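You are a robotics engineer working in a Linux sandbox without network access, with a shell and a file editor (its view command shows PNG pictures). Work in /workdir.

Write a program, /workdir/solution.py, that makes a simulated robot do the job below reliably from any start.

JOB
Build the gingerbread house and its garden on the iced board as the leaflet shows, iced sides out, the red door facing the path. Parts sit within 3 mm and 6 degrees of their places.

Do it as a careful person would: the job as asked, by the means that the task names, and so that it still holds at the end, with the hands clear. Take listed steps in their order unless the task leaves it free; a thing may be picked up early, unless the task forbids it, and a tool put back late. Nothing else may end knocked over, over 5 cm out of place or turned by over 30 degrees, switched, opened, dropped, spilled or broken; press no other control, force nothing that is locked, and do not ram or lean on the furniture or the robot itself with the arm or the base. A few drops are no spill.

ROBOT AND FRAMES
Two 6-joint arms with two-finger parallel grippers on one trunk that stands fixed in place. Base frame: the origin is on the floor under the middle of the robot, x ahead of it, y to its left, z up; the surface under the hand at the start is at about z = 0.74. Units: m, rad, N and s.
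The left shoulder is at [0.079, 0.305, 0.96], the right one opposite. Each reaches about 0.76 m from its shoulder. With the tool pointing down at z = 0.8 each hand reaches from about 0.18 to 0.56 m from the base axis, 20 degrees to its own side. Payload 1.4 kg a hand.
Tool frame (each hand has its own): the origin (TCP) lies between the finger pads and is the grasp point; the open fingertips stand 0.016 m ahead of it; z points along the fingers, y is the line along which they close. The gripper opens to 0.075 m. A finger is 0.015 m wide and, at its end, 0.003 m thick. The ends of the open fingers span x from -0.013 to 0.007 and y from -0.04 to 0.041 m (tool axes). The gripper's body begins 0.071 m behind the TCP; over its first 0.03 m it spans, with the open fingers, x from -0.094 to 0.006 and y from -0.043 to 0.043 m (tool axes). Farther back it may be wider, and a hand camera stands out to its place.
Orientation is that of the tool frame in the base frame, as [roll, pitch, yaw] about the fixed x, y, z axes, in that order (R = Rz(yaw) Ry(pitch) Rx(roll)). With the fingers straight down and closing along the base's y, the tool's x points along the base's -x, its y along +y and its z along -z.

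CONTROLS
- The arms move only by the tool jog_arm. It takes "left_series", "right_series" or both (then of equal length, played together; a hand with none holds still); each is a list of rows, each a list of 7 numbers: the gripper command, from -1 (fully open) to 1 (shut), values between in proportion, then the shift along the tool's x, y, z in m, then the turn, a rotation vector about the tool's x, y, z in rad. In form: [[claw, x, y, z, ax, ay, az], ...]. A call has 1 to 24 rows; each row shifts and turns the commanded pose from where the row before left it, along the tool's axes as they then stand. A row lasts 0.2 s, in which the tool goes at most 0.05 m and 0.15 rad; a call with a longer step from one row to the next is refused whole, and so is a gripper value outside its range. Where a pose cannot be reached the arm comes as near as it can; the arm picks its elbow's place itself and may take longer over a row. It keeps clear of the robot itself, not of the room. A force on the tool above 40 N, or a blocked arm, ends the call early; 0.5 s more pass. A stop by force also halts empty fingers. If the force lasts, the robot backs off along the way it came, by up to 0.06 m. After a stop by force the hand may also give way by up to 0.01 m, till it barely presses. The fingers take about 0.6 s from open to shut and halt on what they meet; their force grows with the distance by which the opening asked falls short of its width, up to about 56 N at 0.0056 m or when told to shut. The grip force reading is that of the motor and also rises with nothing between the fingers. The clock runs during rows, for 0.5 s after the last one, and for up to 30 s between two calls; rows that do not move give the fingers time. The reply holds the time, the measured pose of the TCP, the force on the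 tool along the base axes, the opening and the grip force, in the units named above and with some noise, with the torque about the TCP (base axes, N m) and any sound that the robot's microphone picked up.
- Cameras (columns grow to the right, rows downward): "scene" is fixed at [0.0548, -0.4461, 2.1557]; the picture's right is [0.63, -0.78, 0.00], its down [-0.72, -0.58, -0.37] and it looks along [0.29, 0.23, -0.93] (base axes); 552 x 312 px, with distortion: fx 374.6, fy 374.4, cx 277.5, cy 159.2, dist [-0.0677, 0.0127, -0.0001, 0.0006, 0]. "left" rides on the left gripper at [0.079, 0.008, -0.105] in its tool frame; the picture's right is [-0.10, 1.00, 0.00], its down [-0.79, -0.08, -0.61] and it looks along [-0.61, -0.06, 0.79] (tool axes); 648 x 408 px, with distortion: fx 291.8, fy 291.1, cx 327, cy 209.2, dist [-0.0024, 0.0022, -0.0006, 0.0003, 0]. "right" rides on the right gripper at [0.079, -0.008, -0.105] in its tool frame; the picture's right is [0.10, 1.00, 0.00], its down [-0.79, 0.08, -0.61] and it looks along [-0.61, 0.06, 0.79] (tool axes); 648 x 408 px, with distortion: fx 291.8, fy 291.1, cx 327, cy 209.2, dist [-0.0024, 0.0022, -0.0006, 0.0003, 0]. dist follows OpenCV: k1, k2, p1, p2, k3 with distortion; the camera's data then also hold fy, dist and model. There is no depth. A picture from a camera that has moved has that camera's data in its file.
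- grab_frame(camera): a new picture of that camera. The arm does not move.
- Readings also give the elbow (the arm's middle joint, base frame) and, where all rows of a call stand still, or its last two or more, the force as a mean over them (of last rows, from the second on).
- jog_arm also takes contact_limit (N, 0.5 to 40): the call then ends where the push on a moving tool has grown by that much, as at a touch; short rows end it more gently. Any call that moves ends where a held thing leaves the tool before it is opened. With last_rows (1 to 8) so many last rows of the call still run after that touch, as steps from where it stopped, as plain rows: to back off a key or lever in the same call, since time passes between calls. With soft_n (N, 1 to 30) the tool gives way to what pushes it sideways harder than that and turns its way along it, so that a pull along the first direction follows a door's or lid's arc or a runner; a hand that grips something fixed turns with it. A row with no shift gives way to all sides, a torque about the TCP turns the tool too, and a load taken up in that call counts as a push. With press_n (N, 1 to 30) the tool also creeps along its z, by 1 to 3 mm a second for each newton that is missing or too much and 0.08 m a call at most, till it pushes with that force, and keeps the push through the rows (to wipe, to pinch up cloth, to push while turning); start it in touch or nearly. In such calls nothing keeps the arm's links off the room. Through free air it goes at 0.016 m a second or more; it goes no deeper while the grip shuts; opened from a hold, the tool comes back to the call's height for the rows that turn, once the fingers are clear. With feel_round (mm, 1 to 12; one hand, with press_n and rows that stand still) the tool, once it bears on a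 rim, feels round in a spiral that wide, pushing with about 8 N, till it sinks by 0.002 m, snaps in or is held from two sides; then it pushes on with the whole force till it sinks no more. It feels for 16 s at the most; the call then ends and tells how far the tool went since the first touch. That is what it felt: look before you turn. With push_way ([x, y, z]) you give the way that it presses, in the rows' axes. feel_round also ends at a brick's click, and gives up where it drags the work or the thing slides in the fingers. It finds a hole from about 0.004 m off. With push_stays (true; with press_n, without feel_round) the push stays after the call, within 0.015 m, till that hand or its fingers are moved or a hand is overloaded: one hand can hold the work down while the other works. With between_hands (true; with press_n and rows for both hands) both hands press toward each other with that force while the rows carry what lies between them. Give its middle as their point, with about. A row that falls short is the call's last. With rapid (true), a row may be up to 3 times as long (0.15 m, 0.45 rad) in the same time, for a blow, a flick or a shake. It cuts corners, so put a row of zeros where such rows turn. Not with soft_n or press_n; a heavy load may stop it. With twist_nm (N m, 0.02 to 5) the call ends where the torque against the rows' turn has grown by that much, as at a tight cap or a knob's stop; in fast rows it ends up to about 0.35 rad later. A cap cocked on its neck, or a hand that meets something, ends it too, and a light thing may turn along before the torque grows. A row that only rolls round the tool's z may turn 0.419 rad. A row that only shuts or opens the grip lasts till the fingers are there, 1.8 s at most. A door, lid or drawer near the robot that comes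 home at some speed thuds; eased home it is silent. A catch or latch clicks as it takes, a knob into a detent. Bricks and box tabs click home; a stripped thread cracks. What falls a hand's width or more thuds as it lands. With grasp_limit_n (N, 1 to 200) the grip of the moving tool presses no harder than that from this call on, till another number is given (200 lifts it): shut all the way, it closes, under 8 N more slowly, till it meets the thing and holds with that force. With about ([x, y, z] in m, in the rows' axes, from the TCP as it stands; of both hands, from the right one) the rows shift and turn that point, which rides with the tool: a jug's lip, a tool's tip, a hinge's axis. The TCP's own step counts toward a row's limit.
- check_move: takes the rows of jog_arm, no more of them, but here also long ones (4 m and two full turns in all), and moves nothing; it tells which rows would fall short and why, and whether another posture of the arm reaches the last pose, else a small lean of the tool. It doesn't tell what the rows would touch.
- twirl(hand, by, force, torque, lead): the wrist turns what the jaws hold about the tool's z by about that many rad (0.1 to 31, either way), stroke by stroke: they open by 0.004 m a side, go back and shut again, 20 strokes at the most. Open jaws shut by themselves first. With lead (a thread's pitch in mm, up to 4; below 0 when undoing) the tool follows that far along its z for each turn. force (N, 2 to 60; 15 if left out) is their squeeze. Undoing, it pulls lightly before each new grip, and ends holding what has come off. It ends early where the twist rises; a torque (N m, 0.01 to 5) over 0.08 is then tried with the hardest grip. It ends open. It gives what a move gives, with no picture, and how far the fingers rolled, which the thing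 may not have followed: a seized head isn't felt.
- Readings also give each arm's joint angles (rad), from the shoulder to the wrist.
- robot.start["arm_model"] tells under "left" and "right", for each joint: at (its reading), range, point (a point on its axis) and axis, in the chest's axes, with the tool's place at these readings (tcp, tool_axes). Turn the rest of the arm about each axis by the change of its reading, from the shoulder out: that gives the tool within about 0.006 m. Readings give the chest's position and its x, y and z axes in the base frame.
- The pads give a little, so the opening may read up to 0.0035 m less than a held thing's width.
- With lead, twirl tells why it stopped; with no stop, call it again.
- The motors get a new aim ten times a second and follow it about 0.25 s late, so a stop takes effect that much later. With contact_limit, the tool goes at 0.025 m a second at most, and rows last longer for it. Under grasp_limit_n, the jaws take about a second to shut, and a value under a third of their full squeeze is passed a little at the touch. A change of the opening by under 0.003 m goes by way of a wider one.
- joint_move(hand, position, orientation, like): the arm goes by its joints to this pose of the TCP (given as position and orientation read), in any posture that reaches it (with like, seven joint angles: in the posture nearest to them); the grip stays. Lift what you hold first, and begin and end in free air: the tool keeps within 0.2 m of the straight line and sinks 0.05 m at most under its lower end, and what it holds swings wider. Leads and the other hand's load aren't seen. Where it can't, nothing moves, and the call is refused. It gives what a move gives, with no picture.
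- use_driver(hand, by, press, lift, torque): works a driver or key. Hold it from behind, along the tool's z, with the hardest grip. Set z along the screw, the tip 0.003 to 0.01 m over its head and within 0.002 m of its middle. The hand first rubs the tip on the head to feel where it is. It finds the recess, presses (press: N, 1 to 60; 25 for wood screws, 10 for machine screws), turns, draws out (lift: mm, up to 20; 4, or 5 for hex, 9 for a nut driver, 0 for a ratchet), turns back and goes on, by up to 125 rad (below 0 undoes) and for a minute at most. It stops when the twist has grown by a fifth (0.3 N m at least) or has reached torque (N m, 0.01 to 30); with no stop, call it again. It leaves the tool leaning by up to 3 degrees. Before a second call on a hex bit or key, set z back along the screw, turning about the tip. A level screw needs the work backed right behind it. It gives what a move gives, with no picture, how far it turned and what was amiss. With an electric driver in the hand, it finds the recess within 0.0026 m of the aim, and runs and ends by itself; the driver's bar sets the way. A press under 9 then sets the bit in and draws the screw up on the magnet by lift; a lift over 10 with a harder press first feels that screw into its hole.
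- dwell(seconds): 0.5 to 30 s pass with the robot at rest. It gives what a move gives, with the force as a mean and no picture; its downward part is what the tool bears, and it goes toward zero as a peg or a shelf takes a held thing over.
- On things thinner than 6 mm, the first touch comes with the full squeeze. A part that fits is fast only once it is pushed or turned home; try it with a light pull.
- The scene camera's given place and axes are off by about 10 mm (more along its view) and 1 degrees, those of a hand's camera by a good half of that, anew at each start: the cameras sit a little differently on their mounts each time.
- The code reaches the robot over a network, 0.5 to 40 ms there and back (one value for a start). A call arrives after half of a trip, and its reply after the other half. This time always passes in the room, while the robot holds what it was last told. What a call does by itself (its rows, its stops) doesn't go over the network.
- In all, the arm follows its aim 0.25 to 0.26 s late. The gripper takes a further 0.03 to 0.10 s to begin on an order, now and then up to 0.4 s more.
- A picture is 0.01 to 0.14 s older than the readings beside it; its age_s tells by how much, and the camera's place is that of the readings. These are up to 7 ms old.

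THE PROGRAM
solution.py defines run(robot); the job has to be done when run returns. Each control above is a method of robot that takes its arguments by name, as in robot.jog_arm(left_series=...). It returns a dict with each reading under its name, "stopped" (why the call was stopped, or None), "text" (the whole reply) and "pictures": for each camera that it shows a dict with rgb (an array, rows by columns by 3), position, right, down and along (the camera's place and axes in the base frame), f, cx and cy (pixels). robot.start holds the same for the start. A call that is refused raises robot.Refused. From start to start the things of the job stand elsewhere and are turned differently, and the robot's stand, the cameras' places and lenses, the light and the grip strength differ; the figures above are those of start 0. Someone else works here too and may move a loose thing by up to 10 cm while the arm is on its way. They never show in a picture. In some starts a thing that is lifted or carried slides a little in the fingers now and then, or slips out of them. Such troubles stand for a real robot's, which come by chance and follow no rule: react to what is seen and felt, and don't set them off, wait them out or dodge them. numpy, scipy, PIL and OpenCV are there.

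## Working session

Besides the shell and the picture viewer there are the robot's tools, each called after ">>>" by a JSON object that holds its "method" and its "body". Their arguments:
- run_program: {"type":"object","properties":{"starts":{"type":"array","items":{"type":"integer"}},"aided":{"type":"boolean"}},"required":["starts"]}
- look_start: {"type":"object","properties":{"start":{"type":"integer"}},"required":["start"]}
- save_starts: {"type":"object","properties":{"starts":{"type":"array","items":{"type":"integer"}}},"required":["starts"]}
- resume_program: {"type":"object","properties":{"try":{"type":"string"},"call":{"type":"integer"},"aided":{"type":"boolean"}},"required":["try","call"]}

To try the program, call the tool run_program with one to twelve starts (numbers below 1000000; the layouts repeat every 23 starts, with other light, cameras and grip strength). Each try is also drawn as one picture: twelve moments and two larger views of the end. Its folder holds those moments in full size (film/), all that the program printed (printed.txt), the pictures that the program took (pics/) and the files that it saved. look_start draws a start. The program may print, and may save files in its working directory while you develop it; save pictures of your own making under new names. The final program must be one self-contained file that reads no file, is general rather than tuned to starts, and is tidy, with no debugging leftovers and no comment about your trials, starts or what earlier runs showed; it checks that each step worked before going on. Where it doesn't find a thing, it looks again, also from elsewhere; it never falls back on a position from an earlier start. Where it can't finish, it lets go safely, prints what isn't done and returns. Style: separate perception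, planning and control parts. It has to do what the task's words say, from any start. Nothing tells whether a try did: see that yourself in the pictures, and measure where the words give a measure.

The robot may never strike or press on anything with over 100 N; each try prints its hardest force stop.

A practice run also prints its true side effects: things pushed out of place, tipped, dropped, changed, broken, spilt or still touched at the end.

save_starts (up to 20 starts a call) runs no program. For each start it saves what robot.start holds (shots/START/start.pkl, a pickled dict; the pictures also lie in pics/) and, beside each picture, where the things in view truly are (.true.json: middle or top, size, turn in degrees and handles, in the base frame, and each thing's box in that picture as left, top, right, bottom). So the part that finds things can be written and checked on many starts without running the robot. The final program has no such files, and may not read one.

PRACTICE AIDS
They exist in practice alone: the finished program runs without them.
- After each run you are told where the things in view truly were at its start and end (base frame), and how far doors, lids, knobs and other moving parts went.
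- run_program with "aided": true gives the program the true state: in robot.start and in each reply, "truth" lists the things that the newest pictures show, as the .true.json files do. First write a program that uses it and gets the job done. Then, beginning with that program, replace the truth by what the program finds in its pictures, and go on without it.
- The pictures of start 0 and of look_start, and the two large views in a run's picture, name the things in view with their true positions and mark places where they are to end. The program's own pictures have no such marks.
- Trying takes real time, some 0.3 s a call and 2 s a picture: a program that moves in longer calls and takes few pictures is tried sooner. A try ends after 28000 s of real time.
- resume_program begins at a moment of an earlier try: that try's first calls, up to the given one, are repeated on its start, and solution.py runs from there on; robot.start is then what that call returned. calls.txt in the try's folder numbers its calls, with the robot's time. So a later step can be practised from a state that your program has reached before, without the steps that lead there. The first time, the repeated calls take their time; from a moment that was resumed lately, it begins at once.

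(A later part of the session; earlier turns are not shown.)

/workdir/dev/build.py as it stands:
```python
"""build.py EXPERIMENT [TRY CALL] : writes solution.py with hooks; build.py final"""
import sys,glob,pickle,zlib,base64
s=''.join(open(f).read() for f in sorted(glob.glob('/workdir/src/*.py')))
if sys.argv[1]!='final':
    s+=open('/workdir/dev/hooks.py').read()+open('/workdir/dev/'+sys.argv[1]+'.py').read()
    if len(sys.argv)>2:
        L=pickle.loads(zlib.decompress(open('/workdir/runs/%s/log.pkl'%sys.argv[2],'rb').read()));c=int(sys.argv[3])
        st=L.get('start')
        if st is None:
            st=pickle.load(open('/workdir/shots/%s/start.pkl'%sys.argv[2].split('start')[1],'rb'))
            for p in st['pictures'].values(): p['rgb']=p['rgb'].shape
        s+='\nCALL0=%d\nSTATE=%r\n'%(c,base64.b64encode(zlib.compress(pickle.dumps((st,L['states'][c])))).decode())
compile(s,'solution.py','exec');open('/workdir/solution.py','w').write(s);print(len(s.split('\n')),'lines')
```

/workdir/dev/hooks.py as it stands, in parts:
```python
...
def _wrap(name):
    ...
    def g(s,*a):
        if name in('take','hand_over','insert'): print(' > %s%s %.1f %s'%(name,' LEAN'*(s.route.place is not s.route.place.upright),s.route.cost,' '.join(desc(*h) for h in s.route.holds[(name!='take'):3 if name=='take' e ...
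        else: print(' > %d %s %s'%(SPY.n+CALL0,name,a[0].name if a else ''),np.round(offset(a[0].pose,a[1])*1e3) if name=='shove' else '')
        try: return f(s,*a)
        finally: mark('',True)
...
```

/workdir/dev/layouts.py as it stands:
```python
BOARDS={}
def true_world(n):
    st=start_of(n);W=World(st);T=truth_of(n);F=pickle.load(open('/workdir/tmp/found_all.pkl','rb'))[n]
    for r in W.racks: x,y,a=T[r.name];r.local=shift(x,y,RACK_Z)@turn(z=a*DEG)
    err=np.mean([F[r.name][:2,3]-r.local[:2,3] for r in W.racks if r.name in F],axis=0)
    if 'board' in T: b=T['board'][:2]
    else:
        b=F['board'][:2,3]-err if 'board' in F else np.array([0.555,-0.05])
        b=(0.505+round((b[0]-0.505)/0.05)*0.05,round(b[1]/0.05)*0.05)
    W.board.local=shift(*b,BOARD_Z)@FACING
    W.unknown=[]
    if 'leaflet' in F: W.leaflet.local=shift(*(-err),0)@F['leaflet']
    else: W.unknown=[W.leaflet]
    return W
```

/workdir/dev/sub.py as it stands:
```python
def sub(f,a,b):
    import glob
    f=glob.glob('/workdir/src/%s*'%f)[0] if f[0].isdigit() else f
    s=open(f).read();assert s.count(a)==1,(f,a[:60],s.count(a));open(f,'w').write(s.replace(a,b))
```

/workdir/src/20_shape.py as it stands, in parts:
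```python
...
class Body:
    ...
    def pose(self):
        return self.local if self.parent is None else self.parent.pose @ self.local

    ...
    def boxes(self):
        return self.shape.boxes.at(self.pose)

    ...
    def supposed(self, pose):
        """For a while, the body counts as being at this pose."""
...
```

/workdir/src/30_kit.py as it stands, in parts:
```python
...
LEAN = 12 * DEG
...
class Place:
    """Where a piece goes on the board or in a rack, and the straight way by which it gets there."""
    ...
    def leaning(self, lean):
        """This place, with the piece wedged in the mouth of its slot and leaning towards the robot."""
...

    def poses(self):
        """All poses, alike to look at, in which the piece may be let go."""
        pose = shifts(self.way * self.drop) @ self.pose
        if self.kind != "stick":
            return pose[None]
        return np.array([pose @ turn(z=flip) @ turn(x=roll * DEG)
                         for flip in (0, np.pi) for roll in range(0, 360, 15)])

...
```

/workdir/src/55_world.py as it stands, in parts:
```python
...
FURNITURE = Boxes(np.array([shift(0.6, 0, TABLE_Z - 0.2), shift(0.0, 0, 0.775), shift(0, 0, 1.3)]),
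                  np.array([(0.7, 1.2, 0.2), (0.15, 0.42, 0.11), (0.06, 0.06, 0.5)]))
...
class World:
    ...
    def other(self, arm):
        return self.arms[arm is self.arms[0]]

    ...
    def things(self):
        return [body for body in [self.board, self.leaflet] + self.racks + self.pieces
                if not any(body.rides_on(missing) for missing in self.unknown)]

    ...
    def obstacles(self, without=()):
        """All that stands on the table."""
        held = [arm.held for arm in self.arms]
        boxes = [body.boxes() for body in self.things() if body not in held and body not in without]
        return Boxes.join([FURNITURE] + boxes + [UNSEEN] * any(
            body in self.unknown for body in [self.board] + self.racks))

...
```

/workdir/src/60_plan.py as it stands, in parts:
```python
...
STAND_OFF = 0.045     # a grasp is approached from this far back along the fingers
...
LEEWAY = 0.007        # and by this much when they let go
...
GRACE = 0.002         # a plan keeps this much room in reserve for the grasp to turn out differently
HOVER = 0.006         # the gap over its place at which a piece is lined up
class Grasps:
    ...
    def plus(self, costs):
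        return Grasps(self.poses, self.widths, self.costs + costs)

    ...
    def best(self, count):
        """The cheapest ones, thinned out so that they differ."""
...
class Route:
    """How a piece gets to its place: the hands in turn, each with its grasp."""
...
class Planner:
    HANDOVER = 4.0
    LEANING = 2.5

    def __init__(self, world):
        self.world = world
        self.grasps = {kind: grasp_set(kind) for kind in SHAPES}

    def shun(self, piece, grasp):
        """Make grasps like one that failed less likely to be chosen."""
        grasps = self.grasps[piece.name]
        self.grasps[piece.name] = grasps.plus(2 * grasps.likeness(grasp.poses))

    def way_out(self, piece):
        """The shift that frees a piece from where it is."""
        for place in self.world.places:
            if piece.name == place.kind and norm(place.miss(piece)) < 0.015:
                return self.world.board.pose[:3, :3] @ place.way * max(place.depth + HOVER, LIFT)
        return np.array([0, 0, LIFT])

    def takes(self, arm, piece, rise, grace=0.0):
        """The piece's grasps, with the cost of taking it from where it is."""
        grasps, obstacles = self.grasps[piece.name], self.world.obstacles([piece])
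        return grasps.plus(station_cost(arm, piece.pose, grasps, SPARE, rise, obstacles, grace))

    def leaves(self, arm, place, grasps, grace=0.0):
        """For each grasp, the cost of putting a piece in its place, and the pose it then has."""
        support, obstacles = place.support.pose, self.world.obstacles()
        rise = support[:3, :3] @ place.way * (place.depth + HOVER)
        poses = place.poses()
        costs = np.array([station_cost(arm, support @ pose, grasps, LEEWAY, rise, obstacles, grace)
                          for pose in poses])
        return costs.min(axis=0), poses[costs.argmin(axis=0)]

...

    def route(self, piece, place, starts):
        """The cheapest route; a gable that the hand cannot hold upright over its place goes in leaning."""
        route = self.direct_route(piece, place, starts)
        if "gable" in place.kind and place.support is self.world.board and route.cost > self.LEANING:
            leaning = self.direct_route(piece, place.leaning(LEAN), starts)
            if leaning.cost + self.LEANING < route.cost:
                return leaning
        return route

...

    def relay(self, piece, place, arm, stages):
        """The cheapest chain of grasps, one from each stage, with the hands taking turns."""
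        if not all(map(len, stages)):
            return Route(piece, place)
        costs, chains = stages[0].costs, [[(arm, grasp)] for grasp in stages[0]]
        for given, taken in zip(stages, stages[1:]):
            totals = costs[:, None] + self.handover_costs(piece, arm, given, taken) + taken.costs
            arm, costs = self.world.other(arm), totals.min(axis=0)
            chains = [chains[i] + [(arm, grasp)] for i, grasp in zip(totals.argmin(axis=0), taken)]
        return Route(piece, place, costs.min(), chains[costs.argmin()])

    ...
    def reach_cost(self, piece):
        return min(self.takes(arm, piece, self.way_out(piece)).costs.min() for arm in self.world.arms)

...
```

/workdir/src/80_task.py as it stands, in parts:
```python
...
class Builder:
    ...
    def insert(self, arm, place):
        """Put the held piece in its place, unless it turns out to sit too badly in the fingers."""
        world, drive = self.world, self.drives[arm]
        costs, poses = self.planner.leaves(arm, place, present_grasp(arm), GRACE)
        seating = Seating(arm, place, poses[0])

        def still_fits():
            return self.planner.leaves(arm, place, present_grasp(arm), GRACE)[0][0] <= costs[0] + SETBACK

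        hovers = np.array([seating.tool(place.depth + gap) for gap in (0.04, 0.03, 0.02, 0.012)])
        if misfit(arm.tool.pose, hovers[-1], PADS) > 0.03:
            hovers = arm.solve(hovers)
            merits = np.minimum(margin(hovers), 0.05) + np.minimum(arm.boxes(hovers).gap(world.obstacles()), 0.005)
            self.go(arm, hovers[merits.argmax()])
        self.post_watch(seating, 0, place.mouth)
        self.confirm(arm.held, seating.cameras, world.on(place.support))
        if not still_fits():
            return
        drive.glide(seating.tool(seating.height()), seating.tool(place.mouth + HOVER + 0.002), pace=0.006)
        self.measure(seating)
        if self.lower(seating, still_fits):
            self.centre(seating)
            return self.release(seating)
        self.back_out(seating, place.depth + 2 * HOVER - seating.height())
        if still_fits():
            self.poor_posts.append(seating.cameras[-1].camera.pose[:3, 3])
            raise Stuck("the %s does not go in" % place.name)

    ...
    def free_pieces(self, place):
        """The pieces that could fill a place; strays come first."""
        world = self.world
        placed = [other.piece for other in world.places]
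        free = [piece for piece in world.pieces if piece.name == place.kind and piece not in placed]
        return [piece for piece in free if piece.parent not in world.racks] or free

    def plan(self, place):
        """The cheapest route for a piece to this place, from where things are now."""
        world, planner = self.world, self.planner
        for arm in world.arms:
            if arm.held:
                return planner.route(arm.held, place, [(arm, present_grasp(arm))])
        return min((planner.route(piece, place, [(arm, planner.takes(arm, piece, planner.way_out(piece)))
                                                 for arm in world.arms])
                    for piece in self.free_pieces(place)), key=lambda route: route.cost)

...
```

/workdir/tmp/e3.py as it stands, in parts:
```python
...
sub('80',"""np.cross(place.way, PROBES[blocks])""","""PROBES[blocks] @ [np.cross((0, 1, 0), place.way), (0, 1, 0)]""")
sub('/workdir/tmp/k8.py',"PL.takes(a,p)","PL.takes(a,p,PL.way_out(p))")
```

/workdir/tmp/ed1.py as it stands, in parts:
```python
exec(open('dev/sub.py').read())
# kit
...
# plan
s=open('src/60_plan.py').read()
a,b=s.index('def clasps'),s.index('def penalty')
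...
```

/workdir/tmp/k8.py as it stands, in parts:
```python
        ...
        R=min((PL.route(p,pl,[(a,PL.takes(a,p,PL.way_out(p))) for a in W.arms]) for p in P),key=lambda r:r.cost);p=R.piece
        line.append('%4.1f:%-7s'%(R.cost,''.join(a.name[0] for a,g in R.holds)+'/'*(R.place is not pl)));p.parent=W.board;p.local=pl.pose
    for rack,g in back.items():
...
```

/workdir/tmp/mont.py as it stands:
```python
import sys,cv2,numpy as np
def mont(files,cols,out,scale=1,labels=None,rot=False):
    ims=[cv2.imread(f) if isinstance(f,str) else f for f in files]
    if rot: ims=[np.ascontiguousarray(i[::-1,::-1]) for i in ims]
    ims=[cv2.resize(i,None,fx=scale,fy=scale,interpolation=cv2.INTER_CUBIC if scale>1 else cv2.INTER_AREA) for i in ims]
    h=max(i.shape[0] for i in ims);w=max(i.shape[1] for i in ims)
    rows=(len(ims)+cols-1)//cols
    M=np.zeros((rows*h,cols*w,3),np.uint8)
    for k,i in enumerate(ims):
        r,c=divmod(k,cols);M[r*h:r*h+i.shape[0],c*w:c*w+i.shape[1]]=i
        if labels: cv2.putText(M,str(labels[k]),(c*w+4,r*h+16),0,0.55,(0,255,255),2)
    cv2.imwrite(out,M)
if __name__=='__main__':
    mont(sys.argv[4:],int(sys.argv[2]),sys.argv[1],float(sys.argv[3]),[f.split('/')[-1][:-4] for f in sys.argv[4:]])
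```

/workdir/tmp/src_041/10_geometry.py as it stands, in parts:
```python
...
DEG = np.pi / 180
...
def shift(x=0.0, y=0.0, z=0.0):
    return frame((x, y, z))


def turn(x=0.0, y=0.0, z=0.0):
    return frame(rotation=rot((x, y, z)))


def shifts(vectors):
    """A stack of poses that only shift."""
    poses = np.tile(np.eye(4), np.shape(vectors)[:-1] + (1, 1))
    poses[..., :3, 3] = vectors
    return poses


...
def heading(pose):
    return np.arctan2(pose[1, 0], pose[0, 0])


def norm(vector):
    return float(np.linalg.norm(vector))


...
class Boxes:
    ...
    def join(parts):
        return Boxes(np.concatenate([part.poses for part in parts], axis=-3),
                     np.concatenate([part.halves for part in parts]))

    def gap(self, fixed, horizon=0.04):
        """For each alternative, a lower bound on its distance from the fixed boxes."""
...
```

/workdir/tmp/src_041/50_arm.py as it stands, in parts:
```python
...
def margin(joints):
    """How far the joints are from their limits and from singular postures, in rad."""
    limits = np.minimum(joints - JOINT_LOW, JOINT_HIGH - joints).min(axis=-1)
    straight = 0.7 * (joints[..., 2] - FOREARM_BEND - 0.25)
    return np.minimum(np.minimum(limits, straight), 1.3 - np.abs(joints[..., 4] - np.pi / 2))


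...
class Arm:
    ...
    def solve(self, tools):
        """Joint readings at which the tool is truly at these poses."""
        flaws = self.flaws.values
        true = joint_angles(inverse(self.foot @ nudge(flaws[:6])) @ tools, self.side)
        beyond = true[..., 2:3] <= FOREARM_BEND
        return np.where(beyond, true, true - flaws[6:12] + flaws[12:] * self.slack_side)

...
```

```bash
cd /workdir; for d in runs/041_*; do echo $d; awk '/== call.*ridge/{f=1} f{print} /== call.*right cane/{f=0}' $d/notes.txt | cut -c1-170 | head -14; done; cat tmp/thin.txt | head -30
```

```text
runs/041_start23
runs/041_start26
runs/041_start30
runs/041_start34
runs/041_start39
runs/041_start42
== call 400 t=651 real=625 ridge
 > take 11.9 r(w8 5,60 z+3+0-10 y+0+10+0 c0.4) l(w8 2,12 z-4-9+0 y-9+4+0 c0.8) r(w8 -4,43 z+8-3-5 y+4+9+0 c1.5)
 > hand_over 11.5 l(w8 2,12 z-4-9+0 y-9+4+0 c0.8)
   SLID fit95 [ -2   0   0   5 -69   1]
 > hand_over 6.5 r(w8 -4,43 z+8-3-5 y+4+9+0 c1.5)
   TRACK FAILED    fit109 N 453r 454l: cane 109/0.04, right finger 119/0.71, right finger 122/0.82, left finger 96/0.74, left finger 160/0.68 | right hand 1.1/5, cane 1.1
   459 pinch right 7.7 -> 7.6 mm 43.4 N
 > insert 0.4 
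 s471(-1.0 -1.6 20.9) p472(-2.5 2.4 11.1)F3 p474(-0.7 -0.3 9.8)F3 s476(-0.3 -0.3 10.8) p478(-0.0 1.3 10.2)F6 p480(-1.8 1.8 11.5)F2 s482(-2.6 0.9 12.1) p484(-1.5 1.5 11.7)
 placed497(-1.8 0.7 -0.5)
== call 497 t=808 real=792 left cane
 > take 10.2 r(w8 5,60 z+5+0-9 y+0+10+0 c0.4) l(w8 2,12 z-4-9+0 y-9+4+0 c0.8) r(w8 8,60 z-7+0-7 y+0+10+0 c0.6)
   510 pinch right 7.7 -> 7.8 mm 11.1 N
 > hand_over 9.8 l(w8 2,12 z-4-9+0 y-9+4+0 c0.8)
runs/041_start44
== call 332 t=539 real=499 ridge
 > adjust left roof
 s351(-1.0 7.1 0.2) s354(-1.0 2.2 0.4) s357(-1.0 1.5 0.3) s360(-1.0 1.5 0.3) s363(-1.0 1.4 0.2) s366(-1.1 1.3 0.2) placed370(-0.9 1.9 -0.0)
 > inspect 
   misses back gable(0.2 2.7 0.3) front gable(0.3 1.1 0.0) left wall(0.4 1.7 -0.0) right wall(-0.8 1.5 0.2) left roof(-0.8 1.7 -0.2) right roof(1.4 2.3 -0.1) ridge(0.7 -2
== call 379 t=604 real=561 left roof
 > adjust right roof
 s395(1.2 2.5 -0.1) s398(0.8 -0.0 0.5) placed402(1.0 -0.3 -0.3)
 > inspect 
   misses back gable(0.2 -0.2 -0.1) front gable(-0.2 0.2 -0.1) left wall(0.4 1.4 0.0) right wall(-0.6 1.1 -0.3) left roof(-0.6 1.0 -0.2) right roof(1.1 -0.8 -0.3) ridge(0
== call 410 t=654 real=603 right roof
 > adjust ridge
 > adjust ridge
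 > adjust ridge
runs/041_start45
== call 345 t=538 real=506 ridge
 > take 12.6 r(w8 7,60 z-5+0-9 y+0+10+0 c0.3) l(w8 2,12 z-4-9+0 y-9+4+0 c0.8) r(w8 -4,43 z+8-3-5 y+4+9+0 c2.4)
 > hand_over 12.3 l(w8 2,12 z-4-9+0 y-9+4+0 c0.8)
 > hand_over 7.3 r(w8 -4,43 z+8-3-5 y+4+9+0 c2.4)
   402 pinch right 7.7 -> 7.9 mm 11.1 N
 > insert 0.5 
 s413(-0.6 2.0 20.9) p414(-2.2 7.5 12.1)F3 p416(-0.3 -0.2 7.5)F2 p417(-1.9 0.4 -0.0)F4 s419(-1.3 0.4 0.6)   REVIEW    fit116 N 422r 423l: board 1307/0.92, door gable 831/
 placed423(-2.0 0.7 0.5)
== call 423 t=661 real=613 left cane
 > take 0.8 r(w8 7,60 z-3+0-10 y+0+10+0 c0.4)
 > insert 0.3 
   TRACK FAILED    fit123 N 439r 440l: cane 59/0.36, board 1337/0.91, door gable 493/0.91, window gable 45/0.91, roof 1097/0.91, roof 1651/0.93, wall 110/0.60, wall 37/0.
Trying again: the cane cannot be made out in the fingers.
 > insert 0.4 
 0 [ 0.505 -0.15 ] 11.6:rlr   inf:      2.5:r     7.3:lr    1.2:r     7.2:lr    2.3:r     0.9:r     0.7:r     0.4:r     0.2:r     0.5:r     0.5:r    5s
 1 [ 0.555 -0.05 ]  inf:      inf:      6.3:l    12.7:lr    6.5:lr    7.6:lr    4.3:r    12.5:rlr  10.3:rlr   1.3:r     0.6:r     1.1:r     0.8:r    6s
 2 [ 0.505 -0.1  ]  7.0:lr    0.6:l     6.1:lr   11.4:lr    5.7:lr    5.3:l     2.6:r     1.0:r     1.1:r     0.5:r     0.3:r     0.6:r     0.6:r    6s
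 3 [0.555 0.   ]  inf:      7.3:lr    2.5:l     8.8:lr    1.3:r     6.9:lr   12.2:rl   12.6:rlr  10.5:rlr  10.7:rlr   9.9:rlr   1.3:r     1.2:r    16s
 4 [ 0.505 -0.15 ] 12.0:rlr   inf:      2.5:r    11.7:lr    1.4:r     7.6:lr    2.2:r     0.9:r     0.9:r     2.8:l     0.3:r     1.7:r     0.5:r    4s
 5 [0.505 0.   ] 10.3:lrl   0.6:l     2.9:l     2.6:l     5.7:lr    8.2:lr    7.0:r    12.4:rlr   2.4:r     0.7:r     0.4:r     0.6:r     0.5:r    14s
 6 [0.505 0.   ]  inf:      inf:      1.4:l     2.6:l     6.2:lr    7.7:lr    3.7:r    12.4:rlr   0.8:r     0.7:r     0.5:r     0.6:r     0.5:r    6s
 7 [0.555 0.05 ]  inf:      9.7:lrl   1.4:l    11.1:lr    1.3:l     6.6:lr    7.6:l    12.5:rlr  10.2:rlr   0.3:l     0.8:r     0.5:l     0.9:l    14s
 8 [0.505 0.   ]  5.5:lr    1.0:l     1.1:l     2.6:l     6.5:lr    7.3:lr    3.7:r    12.4:rlr   2.2:r     0.7:r     0.4:r     0.6:l     0.7:r    7s
 9 [0.505 0.   ]  inf:      inf:      1.2:l     2.6:l     inf:      inf:      3.7:r    12.5:rlr  10.3:rlr   0.9:r     0.5:r     0.6:l     1.0:r    6s
10 [ 0.505 -0.05 ]  inf:      inf:      2.6:l     6.8:lr    9.5:lr    inf:      3.5:r    12.4:rlr   0.9:r     0.6:r     0.3:r     0.6:l     0.6:r    7s
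11 [0.505 0.05 ]  5.9:lr    9.7:lrl   1.0:l     1.5:l     1.0:l     6.7:lr    4.9:r    12.5:rlr  10.2:rlr   1.7:r     0.7:r     0.6:l     0.7:r    10s
12 [ 0.505 -0.05 ]  5.7:lr    0.6:l     1.8:r    11.2:lr    1.2:r     7.1:lr    6.8:r    12.5:rlr  10.6:rlr   1.4:r     1.3:r     0.7:r     0.6:r    8s
13 [ 0.505 -0.05 ]  6.2:lr    0.5:l     6.6:lr   11.4:lr    5.6:lr    7.2:lr    3.5:r    12.5:rlr   1.0:r     0.6:r     0.3:r     0.9:r     0.6:r    8s
14 [ 0.505 -0.05 ]  5.2:lr    2.8:l     1.5:r     7.2:lr    0.6:r     7.1:lr    3.5:r    12.4:rlr   0.8:r     0.6:l     0.3:r     0.5:l     0.6:r    8s
15 [ 0.505 -0.05 ]  5.4:lr    0.8:l     2.5:r    11.2:lr    1.1:r     7.2:lr    3.4:r    12.5:rlr   1.2:r     0.6:r     0.4:r     0.9:r     0.6:r    8s
16 [ 0.555 -0.15 ]  inf:      1.2:r     1.3:r     6.8:lr    0.6:r     7.2:lr    3.5:r     1.6:r    10.2:rlr   0.9:r     0.5:r     0.7:r     0.6:r    3s
17 [ 0.555 -0.1  ]  inf:      1.3:l     7.5:lr   12.1:lr    5.6:lr    9.3:lr    6.8:r    12.5:rlr   1.4:r     0.7:r     0.4:r     0.6:r     0.5:r    6s
18 [ 0.505 -0.05 ] 12.0:lrl   0.4:l     6.6:lr   11.8:lr    5.6:lr    8.3:lr    3.5:r    12.4:rlr   0.8:r     0.6:r     0.4:r     0.6:r     0.5:r    9s
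19 [ 0.555 -0.05 ]  inf:      5.9:l     2.7:r     7.5:lr    0.6:r     7.1:lr   10.9:rl   12.5:rlr   1.6:r     1.1:r     0.4:r     0.9:r     0.6:r    10s
20 [ 0.505 -0.1  ] 10.6:rlr   inf:      3.3:l    11.4:rl    2.8:r     7.3:lr    2.5:r     1.0:r     1.0:r     0.6:r     0.3:r     0.6:r     0.6:r    6s
21 [ 0.505 -0.05 ]  2.0:l     1.2:r     1.5:r     6.7:lr    0.6:r     7.1:lr    3.4:r    12.4:rlr   0.7:r     0.6:r     0.5:r     0.6:r     0.5:r    6s
22 [ 0.505 -0.1  ]  6.4:lr    0.7:l     1.4:r    11.3:lr    1.2:r     4.7:l     5.8:r     1.0:r     0.8:r     0.6:r     0.3:r     0.6:r     0.5:r    5s
```

```bash
cd /workdir; cat > tmp/q2.py <<'E'
exec(open('/workdir/dev/lib.py').read());exec(open('/workdir/dev/layouts.py').read())
W=true_world(int(sys.argv[1]));PL=Planner(W)
def d(g):
    P=g.poses;v=lambda x:''.join('%+d'%round(10*c) for c in x);t=P[:3]@(0,0,.0145,1)*1e3;return '(tip %.0f,%.0f z%s x%s c%.1f)'%(t[0],t[2],v(P[:3,2]),v(P[:3,0]),g.costs)
def who(arm,tool,op,wo):
    b=arm.boxes(arm.solve(tool),op,load=False);return min([(round(float(b.gap(t.boxes()))*1e3,1),t.name[:6]) for t in W.things() if t not in wo]+[(round(float(b.gap(FURNITURE))*1e3),'furn')])
for pl in W.places:
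    p=[p for p in W.pieces if p.name==pl.kind and p.parent is not W.board][0]
    if pl.name in sys.argv[2:]:
        G=PL.grasps[p.name];print(pl.name)
        for a in W.arms:
            L=G.plus(PL.leaves(a,pl,G)[0]).best(4)
            for g in L:
                T=W.board.pose@pl.pose@g.poses;r=W.board.pose[:3,:3]@pl.way*(pl.depth+HOVER);ab=r*(1+.025/norm(r))
                st=[T,T@shift(z=-STAND_OFF),shifts(r)@T,shifts(ab)@T]
                print(' ',a.name,d(g),'margins',np.round([margin(a.solve(t)) for t in st],2),[who(a,t,g.widths+o,[]) for t,o in zip(st,(LEEWAY,LEEWAY,0,0))])
    p.parent=W.board;p.local=pl.pose
E
python3 tmp/q2.py 21 "left wall" "right wall" "left fence" "right roof" "ridge"
```

```text
left wall
  left (tip -28,52 z-7+0-7 x+7+0-7 c6.8) margins [0.52 0.61 0.41 0.35] [(2.2, 'door g'), (3.9, 'door g'), (26, 'furn'), (26, 'furn')]
  left (tip 48,18 z-9+0-5 x+5+0-9 c8.0) margins [0.63 0.58 0.63 0.63] [(0.8, 'door g'), (26, 'furn'), (4.7, 'door g'), (15.9, 'door g')]
  left (tip 48,26 z-9+0-5 x+5+0-9 c8.2) margins [0.63 0.58 0.63 0.63] [(0.7, 'door g'), (26, 'furn'), (8.2, 'door g'), (20.9, 'door g')]
  left (tip 48,34 z-9+0-5 x+5+0-9 c8.8) margins [0.63 0.58 0.63 0.63] [(0.7, 'door g'), (26, 'furn'), (11.8, 'door g'), (27, 'furn')]
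  right (tip -11,39 z-5+0-9 x+9+0-5 c3.1) margins [ 0.32  0.39  0.13 -0.01] [(1.8, 'door g'), (3.0, 'door g'), (24.9, 'window'), (28, 'furn')]
  right (tip -8,45 z-5+0-9 x+9+0-5 c6.0) margins [ 0.34  0.39  0.14 -0.  ] [(1.8, 'door g'), (3.5, 'door g'), (27, 'furn'), (27, 'furn')]
  right (tip -28,52 z-7+0-7 x+7+0-7 c6.8) margins [0.57 0.66 0.47 0.41] [(2.2, 'door g'), (3.9, 'door g'), (26, 'furn'), (26, 'furn')]
  right (tip 48,18 z-9+0-5 x+5+0-9 c8.0) margins [0.65 0.59 0.65 0.65] [(0.8, 'door g'), (26, 'furn'), (4.7, 'door g'), (15.9, 'door g')]
right wall
  left (tip -48,18 z+9+0-5 x-5+0-9 c8.0) margins [0.54 0.49 0.54 0.54] [(0.8, 'door g'), (26, 'furn'), (4.7, 'door g'), (15.9, 'door g')]
  left (tip -48,26 z+9+0-5 x-5+0-9 c8.3) margins [0.54 0.49 0.54 0.54] [(0.7, 'door g'), (26, 'furn'), (8.2, 'door g'), (20.9, 'door g')]
  left (tip -48,34 z+9+0-5 x-5+0-9 c8.8) margins [0.54 0.49 0.54 0.54] [(0.7, 'door g'), (26, 'furn'), (11.8, 'door g'), (26, 'furn')]
  left (tip -47,50 z+10+0-3 x-3+0-10 c11.2) margins [0.38 0.31 0.38 0.38] [(0.8, 'door g'), (19, 'furn'), (20.0, 'door g'), (26, 'furn')]
  right (tip 11,39 z+5+0-9 x-9+0-5 c2.7) margins [0.59 0.64 0.47 0.41] [(1.8, 'door g'), (3.0, 'door g'), (24.9, 'window'), (26, 'furn')]
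  right (tip -9,37 z+3+0-10 x-10+0-3 c3.9) margins [ 0.32  0.32  0.11 -0.07] [(1.3, 'door g'), (2.7, 'door g'), (23.7, 'door g'), (28, 'furn')]
  right (tip 16,45 z+5+0-9 x-9+0-5 c4.9) margins [0.56 0.61 0.43 0.37] [(3.3, 'window'), (10.0, 'door g'), (25.6, 'window'), (26, 'furn')]
  right (tip 28,52 z+7+0-7 x-7+0-7 c6.7) margins [0.79 0.87 0.7  0.65] [(2.2, 'door g'), (3.9, 'door g'), (26, 'furn'), (27, 'furn')]
right roof
  left (tip -47,44 z+10+0+0 x+0+0-10 c2.6) margins [0.2  0.12 0.26 0.31] [(2.4, 'door g'), (18, 'furn'), (2.4, 'door g'), (22.3, 'door g')]
  left (tip -53,50 z+10+0-3 x-3+0-10 c2.7) margins [0.51 0.46 0.57 0.59] [(6.3, 'roof'), (26, 'furn'), (6.4, 'door g'), (22.3, 'door g')]
  left (tip -47,58 z+10+0+0 x+0+0-10 c2.7) margins [0.19 0.11 0.25 0.33] [(2.4, 'door g'), (21, 'furn'), (2.4, 'door g'), (22.3, 'door g')]
  left (tip -47,37 z+10+0+0 x+0+0-10 c2.9) margins [0.2  0.12 0.26 0.31] [(2.0, 'board'), (13, 'furn'), (7.6, 'door g'), (17.5, 'board')]
  right (tip -52,43 z+10+0-3 x-3+0-10 c2.8) margins [0.33 0.23 0.35 0.38] [(6.3, 'door g'), (26, 'furn'), (6.3, 'door g'), (22.3, 'door g')]
  right (tip -53,50 z+10+0-3 x-3+0-10 c2.9) margins [0.32 0.22 0.34 0.37] [(6.3, 'roof'), (26, 'furn'), (6.4, 'door g'), (22.3, 'door g')]
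  right (tip -53,58 z+10+0-3 x-3+0-10 c3.6) margins [0.31 0.21 0.33 0.36] [(2.6, 'roof'), (26, 'furn'), (6.5, 'door g'), (22.3, 'door g')]
  right (tip -53,36 z+10+0-3 x-3+0-10 c3.8) margins [0.33 0.24 0.36 0.39] [(2.4, 'wall'), (26, 'furn'), (9.3, 'door g'), (22.3, 'door g')]
ridge
  left (tip -34,-1 z+5+8-2 x-9+5-1 c6.5) margins [-0.82 -0.89 -0.83 -0.87] [(35.7, 'roof'), (39, 'furn'), (39, 'furn'), (38, 'furn')]
  left (tip 34,2 z-5+4+7 x+9+3+4 c6.5) margins [-1.37 -1.39 -1.36 -1.33] [(-66.9, 'board'), (-78.8, 'board'), (-62.4, 'board'), (-47.9, 'board')]
  left (tip 34,-2 z-5-4-8 x+9-2-4 c6.5) margins [-0.91 -0.96 -0.91 -0.91] [(12.5, 'roof'), (32, 'furn'), (16.5, 'roof'), (27.7, 'roof')]
  left (tip -34,1 z+5-8+2 x-9-5+1 c6.5) margins [-0.17 -0.33 -0.16 -0.12] [(-15.4, 'roof'), (-1.1, 'panel '), (-4.6, 'roof'), (14.1, 'roof')]
  right (tip -2,-3 z-5+0-9 x+9+0-5 c3.5) margins [-0.7  -0.71 -0.7  -0.7 ] [(10.8, 'roof'), (29.4, 'roof'), (18.2, 'roof'), (31, 'furn')]
  right (tip 2,3 z+5+0+9 x-9+0+5 c3.5) margins [-0.62 -0.59 -0.62 -0.62] [(-141, 'furn'), (-171, 'furn'), (-137, 'furn'), (-121, 'furn')]
  right (tip 2,-1 z+5+8-2 x-9+5-1 c3.5) margins [0.48 0.4  0.48 0.48] [(-9.9, 'roof'), (15.3, 'door g'), (-1.7, 'roof'), (22.0, 'roof')]
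  right (tip -2,1 z-5-8+2 x+9-5+1 c3.5) margins [-1.8  -1.8  -1.79 -1.76] [(-24.1, 'roof'), (-12.7, 'roof'), (-24.1, 'roof'), (-24.1, 'roof')]
left fence
  left (tip -6,7 z+3+0-10 x-10+0-3 c1.2) margins [0.67 0.66 0.66 0.63] [(3.6, 'board'), (17.1, 'tall t'), (11.0, 'cane'), (17.0, 'cane')]
  left (tip -21,7 z+3+0-10 x-10+0-3 c1.2) margins [0.71 0.7  0.7  0.67] [(3.9, 'board'), (17.1, 'tall t'), (11.0, 'cane'), (18.8, 'cane')]
  left (tip -11,12 z+7+0-7 x-7+0-7 c1.8) margins [0.62 0.59 0.62 0.62] [(5.2, 'board'), (17.1, 'tall t'), (11.0, 'cane'), (20.6, 'tall t')]
  left (tip 11,9 z+7+0-7 x-7+0-7 c2.0) margins [0.64 0.61 0.64 0.64] [(2.4, 'board'), (17.1, 'tall t'), (11.0, 'cane'), (14.1, 'tall t')]
  right (tip -14,4 z+0+0-10 x+10+0+0 c1.5) margins [0.25 0.17 0.23 0.18] [(2.5, 'board'), (13.5, 'cane'), (11.0, 'cane'), (17.0, 'cane')]
  right (tip 15,9 z-5+0-9 x+9+0-5 c1.6) margins [0.83 0.84 0.82 0.79] [(3.1, 'cane'), (18.4, 'cane'), (11.0, 'cane'), (17.0, 'cane')]
  right (tip 11,12 z-7+0-7 x+7+0-7 c1.8) margins [0.64 0.61 0.64 0.64] [(5.2, 'board'), (8.6, 'cane'), (11.0, 'cane'), (17.0, 'cane')]
  right (tip -21,9 z+0+0-10 x+10+0+0 c2.2) margins [0.2  0.1  0.17 0.11] [(7.5, 'board'), (17.0, 'cane'), (12.5, 'cane'), (17.0, 'cane')]
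```

```bash
cd /workdir; cat > tmp/ed2.py <<'E'
exec(open('dev/sub.py').read())
s=open('src/60_plan.py').read()
a,b=s.index('    def route(self'),s.index('    def relay(self')
s=s[:a]+'''    def first_holds(self, piece):
        return [(arm, self.takes(arm, piece, self.way_out(piece))) for arm in self.world.arms]

    def route(self, piece, place, starts):
        """The cheapest route from any of the first holds, given as arms with their grasps.

        A gable may go in leaning, and a cane may first be stood in its hole turned another way."""
        world, grasps, building = self.world, self.grasps[piece.name], place.support is self.world.board
        places = [place] + [place.leaning(LEAN)] * (building and "gable" in place.kind)
        routes = [self.direct(piece, place, starts) for place in places]
        if building and place.kind == "cane" and routes[0].cost > self.STOPOVER:
            routes += [self.stopover(piece, place, starts, yaw * DEG) for yaw in (-45, -90, -135)]
        for count, place in itertools.product((1, 2), places):
            if min(route.cost for route in routes) > count * (self.HANDOVER + 2) + 1:
                for arm, first in starts:
                    last = grasps.plus(self.leaves(world.other(arm) if count == 1 else arm, place, grasps)[0])
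                    stages = [first.best(60)] + [grasps.best(120)] * (count - 1) + [last.best(60)]
                    routes.append(self.relay(piece, place, arm, stages))
        return min(routes, key=lambda route: route.cost)

    def direct(self, piece, place, starts):
        """The cheapest route in one hand."""
        routes = [Route(piece, place)]
        for arm, first in starts:
            first = first[np.isfinite(first.costs)]
            if len(first):
                costs = first.costs + self.leaves(arm, place, first, GRACE if arm.held else 0.0)[0]
                routes.append(Route(piece, place, costs.min(), [(arm, first[costs.argmin()])]))
        return min(routes, key=lambda route: route.cost)

    def stopover(self, piece, place, starts, yaw):
        """The route to a place with the piece at another yaw, at the cost of going on from there too."""
        route = self.direct(piece, place.turned(yaw), starts)
        with piece.supposed(place.support.pose @ route.place.pose):
            route.cost += self.STOPOVER + self.direct(piece, place, self.first_holds(piece)).cost
        return route

'''+s[b:]
open('src/60_plan.py','w').write(s)
sub('60','''    LEANING = 2.5
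''','''    LEANING = 2.5
    STOPOVER = 3.0
''')
sub('60','''        return costs.min(axis=0), poses[costs.argmin(axis=0)]''','''        return costs.min(axis=0) + self.LEANING * (place is not place.upright), poses[costs.argmin(axis=0)]''')
sub('60','''        return min(self.takes(arm, piece, self.way_out(piece)).costs.min() for arm in self.world.arms)''','''        return min(grasps.costs.min() for _, grasps in self.first_holds(piece))''')
sub('30','''    def poses(self):''','''    def turned(self, yaw):
        return Place(self.support, self.name, self.kind, shifts(self.pose[:3, 3]) @ turn(z=yaw))

    def poses(self):''')
sub('80','''        return min((planner.route(piece, place, [(arm, planner.takes(arm, piece, planner.way_out(piece)))
                                                 for arm in world.arms])
                    for piece in self.free_pieces(place)), key=lambda route: route.cost)''','''        return min((planner.route(piece, place, planner.first_holds(piece)) for piece in self.free_pieces(place)),
                   key=lambda route: route.cost)''')
sub('tmp/k8.py',"""''.join(a.name[0] for a,g in R.holds)+'/'*(R.place is not pl)""","""''.join(a.name[0] for a,g in R.holds)+('' if R.place is pl else '/' if R.place.upright is pl else '%d'%round(heading(R.place.pose)/DEG/-45))""")
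sub('dev/hooks.py',"""' LEAN'*(s.route.place is not s.route.place.upright)""","""'' if s.route.place in s.world.places else ' VIA'""")
E
python3 tmp/ed2.py && python3 dev/build.py x1
(timeout 560 python3 tmp/k8.py 0 1 2 3 4 5 6 7 8 9 10 11 > tmp/k8a.txt 2>&1 & timeout 560 python3 tmp/k8.py 12 13 14 15 16 17 18 19 20 21 22 > tmp/k8b.txt 2>&1; wait); cat tmp/k8a.txt tmp/k8b.txt | grep -v '^   '
```

```text
2989 lines
 0 [ 0.505 -0.15 ] 11.4:rlr   9.0:lr/   6.5:r    12.8:lr    1.1:r     7.3:lr    2.2:r     1.6:r     0.7:r     0.4:r     0.2:r     1.6:r     1.5:r    20s
 1 [ 0.555 -0.05 ] 11.2:lr/   1.0:l    12.4:lr   11.7:l     6.0:lr    7.4:lr    4.8:r    13.6:rlr  10.8:rlr   1.4:r     0.8:r     2.5:r     1.7:r    18s
 2 [ 0.505 -0.1  ]  9.9:lr    0.6:l     8.9:lr   12.5:lr    5.8:lr    5.9:l     2.7:r     2.8:r     2.9:r     0.5:r     0.3:r     1.7:r     1.6:r    6s
 3 [0.555 0.   ]  3.4:l/    9.7:lrl   7.0:l    12.6:lr    2.0:r     7.1:lr   12.2:rl   13.6:rlr  11.0:rlr   0.8:l     0.7:r     2.3:l     1.9:r    30s
 4 [ 0.505 -0.15 ] 11.9:rlr   3.6:l/    2.9:r    12.8:lr    1.0:r     4.8:l     2.2:r     2.7:r     2.7:r     6.4:l     0.3:r     2.5:r     1.6:r    14s
 5 [0.505 0.   ] 10.5:lrl   0.6:l     4.6:l     7.0:l     5.8:lr    9.4:lr    4.4:r    13.6:rlr   1.5:r     0.8:r     0.5:r     2.1:r     1.7:r    20s
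 6 [0.505 0.   ]  8.4:lr    0.6:l     3.2:l     7.0:l     6.0:lr    7.7:lr    4.1:r    13.6:rlr   1.0:r     0.8:r     0.5:r     2.1:r     1.7:r    15s
 7 [0.555 0.05 ]  3.1:l/    9.7:lrl   3.3:l    12.6:lr    2.1:l     6.9:lr    9.5:rl   13.6:rlr  10.7:rlr   0.2:l     0.8:r     2.0:l     2.6:r    23s
 8 [0.505 0.   ]  3.6:l/    1.0:l     2.9:l     7.1:l     6.7:lr    7.7:lr    4.1:r    13.6:rlr   2.2:r     0.8:l     0.5:r     2.1:l     1.9:r    8s
 9 [0.505 0.   ]  4.4:l/    1.0:l     2.9:l     7.0:l     6.7:lr    7.6:lr    4.1:r    13.6:rlr  11.0:rlr   1.0:r     0.5:r     2.1:l     2.0:r    16s
10 [ 0.505 -0.05 ]  3.6:l/    5.0:l/    7.2:l    12.6:lr    2.1:r     7.4:lr    3.8:r    13.6:rlr   0.8:r     0.7:r     0.3:r     2.1:l     1.6:r    22s
11 [0.505 0.05 ]  3.3:l/    4.0:l/    2.8:l     3.4:l     1.3:l     7.0:lr    9.2:rl   13.6:rlr  10.8:rlr   3.5:l     0.7:r     2.1:l     1.8:r    20s
12 [ 0.505 -0.05 ]  4.9:l/    0.6:l     3.7:r    13.1:lr    2.2:r     7.3:lr    4.1:r    13.6:rlr   3.6:r     0.7:r     0.4:r     2.2:r     1.7:r    18s
13 [ 0.505 -0.05 ] 10.1:lrl   0.5:l     9.3:lr   11.3:l     5.6:lr    7.5:lr    3.8:r    13.6:rlr   1.0:r     0.7:r     0.3:r     2.2:r     1.7:r    9s
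14 [ 0.505 -0.05 ]  4.2:l/    2.8:l     3.4:r    12.8:lr    1.0:r     7.3:lr    3.9:r    13.6:rlr   0.8:r     0.6:l     0.3:r     2.1:l     1.6:r    7s
15 [ 0.505 -0.05 ]  4.8:l/    0.8:l     5.3:r    13.0:lr    1.7:r     7.4:lr    3.8:r    13.6:rlr   1.1:r     0.7:r     0.4:r     2.2:r     1.7:r    8s
16 [ 0.555 -0.15 ] 10.3:lr/   1.3:r     3.1:r    12.8:lr    0.7:r     7.3:lr    3.8:r     3.3:r    10.7:rlr   0.9:r     0.7:r     1.8:r     1.7:r    6s
17 [ 0.555 -0.1  ] 13.7:lrl/  1.4:l    12.2:lr   15.2:l     5.7:lr   11.5:lrl   4.1:r    13.6:rlr   0.8:r     0.7:r     0.3:r     2.1:r     1.6:r    14s
18 [ 0.505 -0.05 ] 12.0:lrl   0.4:l     9.3:lr   11.3:l     5.6:lr    9.4:lr    3.9:r    13.6:rlr   0.8:r     0.7:r     0.4:r     2.1:r     1.7:r    10s
19 [ 0.555 -0.05 ]  6.8:l/    5.5:l/    7.2:r    12.7:lr    1.0:r     7.3:lr    4.5:r    13.6:rlr   1.3:r     1.1:r     0.4:r     2.2:r     1.6:r    17s
20 [ 0.505 -0.1  ] 11.0:rlr   8.3:lr    7.3:r    12.8:lr    2.0:r     7.3:lr    2.7:r     2.7:r     1.1:r     0.6:r     0.3:r     1.8:r     1.6:r    19s
21 [ 0.505 -0.05 ]  2.0:l     1.4:r     3.4:r    12.7:lr    0.7:r     7.4:lr    3.8:r    13.6:rlr   0.7:r     0.7:r     0.5:r     2.1:r     1.7:r    8s
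22 [ 0.505 -0.1  ]  9.2:lr    0.7:l     3.3:r    13.2:lr    2.3:r     5.6:l     2.8:r     2.7:r     0.7:r     0.5:r     0.3:r     1.8:r     1.6:r    11s
```

```bash
cd /workdir; cat > tmp/q3.py <<'E'
exec(open('/workdir/dev/lib.py').read());exec(open('/workdir/dev/layouts.py').read())
def d(g):
    P=g.poses;v=lambda x:''.join('%+d'%round(10*c) for c in x);t=P[:3]@(0,0,.0145,1)*1e3;return '(tip %.0f,%.0f z%s x%s c%.1f)'%(t[0],t[2],v(P[:3,2]),v(P[:3,0]),g.costs)
PL=None
for n in map(int,sys.argv[1:]):
  W=true_world(n);PL=PL or Planner(W);PL.world=W
  for pl in W.places:
    p=[p for p in W.pieces if p.name==pl.kind and p.parent is not W.board][0]
    if pl.kind=='cane':
        G=PL.grasps[p.name];print(n,pl.name)
        for a in W.arms: print('  leave',a.name,[d(g) for g in G.plus(PL.leaves(a,pl,G)[0]).best(3)])
        print('  take',[d(g) for g in PL.first_holds(p)[1][1].best(3)])
        for yaw in (0,-45,-90,-135,180):
            T=pl.turned(yaw*DEG);r=PL.direct(p,T,PL.first_holds(p))
            with p.supposed(W.board.pose@T.pose): r2=PL.direct(p,pl,PL.first_holds(p))
            print('  ',yaw,*['%.1f %s'%(x.cost,[a.name[0]+d(g) for a,g in x.holds]) for x in (r,r2)])
    p.parent=W.board;p.local=pl.pose
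E
python3 tmp/q3.py 21 7
```

```text
21 left cane
  leave left ['(tip -4,52 z-9+0-5 x+5+0-9 c0.5)', '(tip -2,50 z-7+0-7 x+7+0-7 c0.8)', '(tip 2,20 z+3-7-7 x+3-7+7 c1.6)']
  leave right ['(tip 7,36 z+8-3-5 x-5+2-9 c2.4)', '(tip 9,46 z+3+0-10 x-10+0-3 c29.7)']
  take ['(tip 3,46 z-3+0-10 x+10+0-3 c0.3)', '(tip -2,50 z-7+0-7 x-7+0+7 c0.3)', '(tip 6,46 z+0+0-10 x-10+0+0 c0.4)']
   0 14.5 ['r(tip 3,32 z+4+4-9 x+6+6+5 c14.3)'] inf []
   -45 0.7 ['r(tip -4,52 z-9+0-5 x+5+0-9 c0.5)'] inf []
   -90 0.4 ['r(tip -2,50 z-7+0-7 x+7+0-7 c0.3)'] inf []
   -135 0.5 ['r(tip 0,48 z-5+0-9 x-9+0+5 c0.3)'] inf []
   180 30.2 ['r(tip 9,46 z+3+0-10 x-10+0-3 c0.7)'] inf []
21 right cane
  leave left []
  leave right ['(tip -2,50 z-7+0-7 x-7+0+7 c0.6)', '(tip -4,52 z-9+0-5 x+5+0-9 c0.6)', '(tip 3,46 z-3+0-10 x-10+0+3 c0.8)']
  take ['(tip 0,48 z-5+0-9 x+9+0-5 c0.3)', '(tip 0,48 z-5+0-9 x-9+0+5 c0.3)', '(tip 9,46 z+3+0-10 x+10+0+3 c0.4)']
   0 0.7 ['r(tip -2,50 z-7+0-7 x-7+0+7 c0.3)'] inf []
   -45 0.5 ['r(tip -2,50 z-7+0-7 x+7+0-7 c0.4)'] inf []
   -90 0.4 ['r(tip -2,50 z-7+0-7 x+7+0-7 c0.4)'] inf []
   -135 0.5 ['r(tip 0,48 z-5+0-9 x-9+0+5 c0.3)'] inf []
   180 2.1 ['r(tip 12,48 z+5+0-9 x+9+0+5 c1.1)'] inf []
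7 left cane
  leave left ['(tip -2,50 z-7+0-7 x-7+0+7 c0.6)', '(tip -4,52 z-9+0-5 x+5+0-9 c0.6)', '(tip 3,46 z-3+0-10 x-10+0+3 c0.7)']
  leave right ['(tip 7,36 z+8-3-5 x-5+2-9 c2.4)']
  take ['(tip 12,48 z+5+0-9 x-9+0-5 c0.3)', '(tip 3,46 z-3+0-10 x-10+0+3 c0.4)', '(tip 12,48 z+5+0-9 x+9+0+5 c0.5)']
   0 inf [] inf []
   -45 inf [] inf []
   -90 inf [] inf []
   -135 inf [] inf []
   180 inf [] inf []
7 right cane
  leave left []
  leave right ['(tip -4,52 z-9+0-5 x+5+0-9 c0.6)', '(tip -2,50 z-7+0-7 x+7+0-7 c0.8)', '(tip 2,18 z+2+5-9 x+3+8+5 c2.0)']
  take ['(tip 12,48 z+5+0-9 x-9+0-5 c0.3)', '(tip 9,46 z+3+0-10 x+10+0+3 c0.5)', '(tip 6,46 z+0+0-10 x-10+0+0 c0.4)']
   0 inf [] inf []
   -45 inf [] inf []
   -90 inf [] inf []
   -135 40.7 ['r(tip 3,18 z+4-4-9 x+6-6+5 c4.8)'] inf []
   180 29.9 ['r(tip 12,48 z+5+0-9 x-9+0-5 c0.3)'] inf []
```

```bash
cd /workdir; cat > tmp/ed3.py <<'E'
exec(open('dev/sub.py').read())
sub('60','''    def leaves(self, arm, place, grasps, grace=0.0):''','''    def leaves(self, arm, piece, place, grasps, grace=0.0):''')
sub('60','''place.support.pose, self.world.obstacles()
        rise''','''place.support.pose, self.world.obstacles([piece])
        rise''')
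sub('60','''                    last = grasps.plus(self.leaves(world.other(arm) if count == 1 else arm, place, grasps)[0])
''','''                    last = grasps.plus(self.leaves(world.other(arm) if count == 1 else arm, piece, place, grasps)[0])
''')
sub('60','''self.leaves(arm, place, first,''','''self.leaves(arm, piece, place, first,''')
sub('80','''costs, poses = self.planner.leaves(arm, place,''','''costs, poses = self.planner.leaves(arm, arm.held, place,''')
sub('80','''return self.planner.leaves(arm, place,''','''return self.planner.leaves(arm, arm.held, place,''')
sub('60','''            routes += [self.stopover(piece, place, starts, yaw * DEG) for yaw in (-45, -90, -135)]
''','''            routes += [self.stopover(piece, place, starts, hole.turned(yaw * DEG)) for hole in world.places
                       if hole.kind == "cane" and hole.piece is None for yaw in (-50, -90, -130)]
''')
sub('60','''    def stopover(self, piece, place, starts, yaw):
        """The route to a place with the piece at another yaw, at the cost of going on from there too."""
        route = self.direct(piece, place.turned(yaw), starts)
''','''    def stopover(self, piece, place, starts, stop):
        """The route to a stop on the way, at the cost of going on from there too."""
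        route = self.direct(piece, stop, starts)
''')
sub('60','''a cane may first be stood in its hole turned another way''','''a cane may first be stood in a hole turned another way''')
sub('tmp/k8.py',"p.parent=W.board;p.local=pl.pose","p.parent=W.board;p.local=pl.pose;pl.piece=p")
sub('tmp/q3.py',"PL.leaves(a,pl,G)","PL.leaves(a,p,pl,G)")
sub('tmp/q2.py',"PL.leaves(a,pl,G)","PL.leaves(a,p,pl,G)")
E
python3 tmp/ed3.py && python3 dev/build.py x1
(timeout 560 python3 tmp/k8.py 0 1 2 3 4 5 6 7 8 9 10 11 > tmp/k8a.txt 2>&1 & timeout 560 python3 tmp/k8.py 12 13 14 15 16 17 18 19 20 21 22 > tmp/k8b.txt 2>&1; wait); cat tmp/k8a.txt tmp/k8b.txt | grep -v '^   ' | cut -c1-20,80-110; python3 tmp/q3.py 7 | cut -c1-200
```

```text
2990 lines
 0 [ 0.505 -0.15 ] 1 2.2:r     1.6:r     0.7:r     
 1 [ 0.555 -0.05 ] 1 4.8:r     5.1:r3   10.8:rlr   
 2 [ 0.505 -0.1  ]   2.7:r     2.8:r     2.9:r     
 3 [0.555 0.   ]  3..2:rl    5.2:r3   11.0:rlr   0.
 4 [ 0.505 -0.15 ] 1 2.2:r     2.7:r     2.7:r     
 5 [0.505 0.   ] 10..4:r     4.2:r3    1.5:r     0.
 6 [0.505 0.   ]  8..1:r     4.1:r2    1.0:r     0.
 7 [0.555 0.05 ]  3..5:rl   13.0:r3   10.7:rlr   0.
 8 [0.505 0.   ]  3..1:r     4.2:r3    2.2:r     0.
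 9 [0.505 0.   ]  4..1:r     4.4:r3    5.4:r3    1.
10 [ 0.505 -0.05 ]   3.8:r     4.2:r3    0.9:r     
11 [0.505 0.05 ]  3..2:rl    4.4:r3    5.6:r3    3.
12 [ 0.505 -0.05 ]   4.1:r     4.3:r3    3.6:r     
13 [ 0.505 -0.05 ] 1 3.8:r     4.2:r3    1.0:r     
14 [ 0.505 -0.05 ]   3.9:r     4.2:r3    0.8:r     
15 [ 0.505 -0.05 ]   3.8:r     4.2:r3    1.1:r     
16 [ 0.555 -0.15 ] 1 3.8:r     3.3:r    10.7:rlr   
17 [ 0.555 -0.1  ] 1 4.1:r     4.2:r3    0.8:r     
18 [ 0.505 -0.05 ] 1 3.9:r     4.1:r3    0.8:r     
19 [ 0.555 -0.05 ]   4.5:r     4.3:r3    1.3:r     
20 [ 0.505 -0.1  ] 1 2.7:r     2.7:r     1.1:r     
21 [ 0.505 -0.05 ]   3.8:r     4.1:r2    0.7:r     
22 [ 0.505 -0.1  ]   2.8:r     2.7:r     0.7:r     
7 left cane
  leave left ['(tip -2,50 z-7+0-7 x-7+0+7 c0.6)', '(tip -4,52 z-9+0-5 x+5+0-9 c0.6)', '(tip 3,46 z-3+0-10 x-10+0+3 c0.7)']
  leave right ['(tip 7,36 z+8-3-5 x-5+2-9 c2.4)']
  take ['(tip 12,48 z+5+0-9 x-9+0-5 c0.3)', '(tip 3,46 z-3+0-10 x-10+0+3 c0.4)', '(tip 12,48 z+5+0-9 x+9+0+5 c0.5)']
   0 inf [] inf []
   -45 inf [] 0.7 ['l(tip -2,50 z-7+0-7 x-7+0+7 c0.3)']
   -90 inf [] 0.7 ['l(tip -4,52 z-9+0-5 x+5+0-9 c0.3)']
   -135 inf [] 0.8 ['l(tip -4,52 z-9+0-5 x+5+0-9 c0.4)']
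   180 inf [] 1.5 ['l(tip -2,50 z-7+0-7 x-7+0+7 c1.1)']
7 right cane
  leave left []
  leave right ['(tip -4,52 z-9+0-5 x+5+0-9 c0.6)', '(tip -2,50 z-7+0-7 x+7+0-7 c0.8)', '(tip 2,18 z+2+5-9 x+3+8+5 c2.0)']
  take ['(tip 12,48 z+5+0-9 x-9+0-5 c0.3)', '(tip 9,46 z+3+0-10 x+10+0+3 c0.5)', '(tip 6,46 z+0+0-10 x-10+0+0 c0.4)']
   0 inf [] 1.5 ['r(tip -4,52 z-9+0-5 x+5+0-9 c1.1)']
   -45 inf [] 0.7 ['r(tip -4,52 z-9+0-5 x+5+0-9 c0.4)']
   -90 inf [] 0.7 ['r(tip -4,52 z-9+0-5 x+5+0-9 c0.3)']
   -135 40.7 ['r(tip 3,18 z+4-4-9 x+6-6+5 c4.8)'] inf []
   180 29.9 ['r(tip 12,48 z+5+0-9 x-9+0-5 c0.3)'] inf []
```

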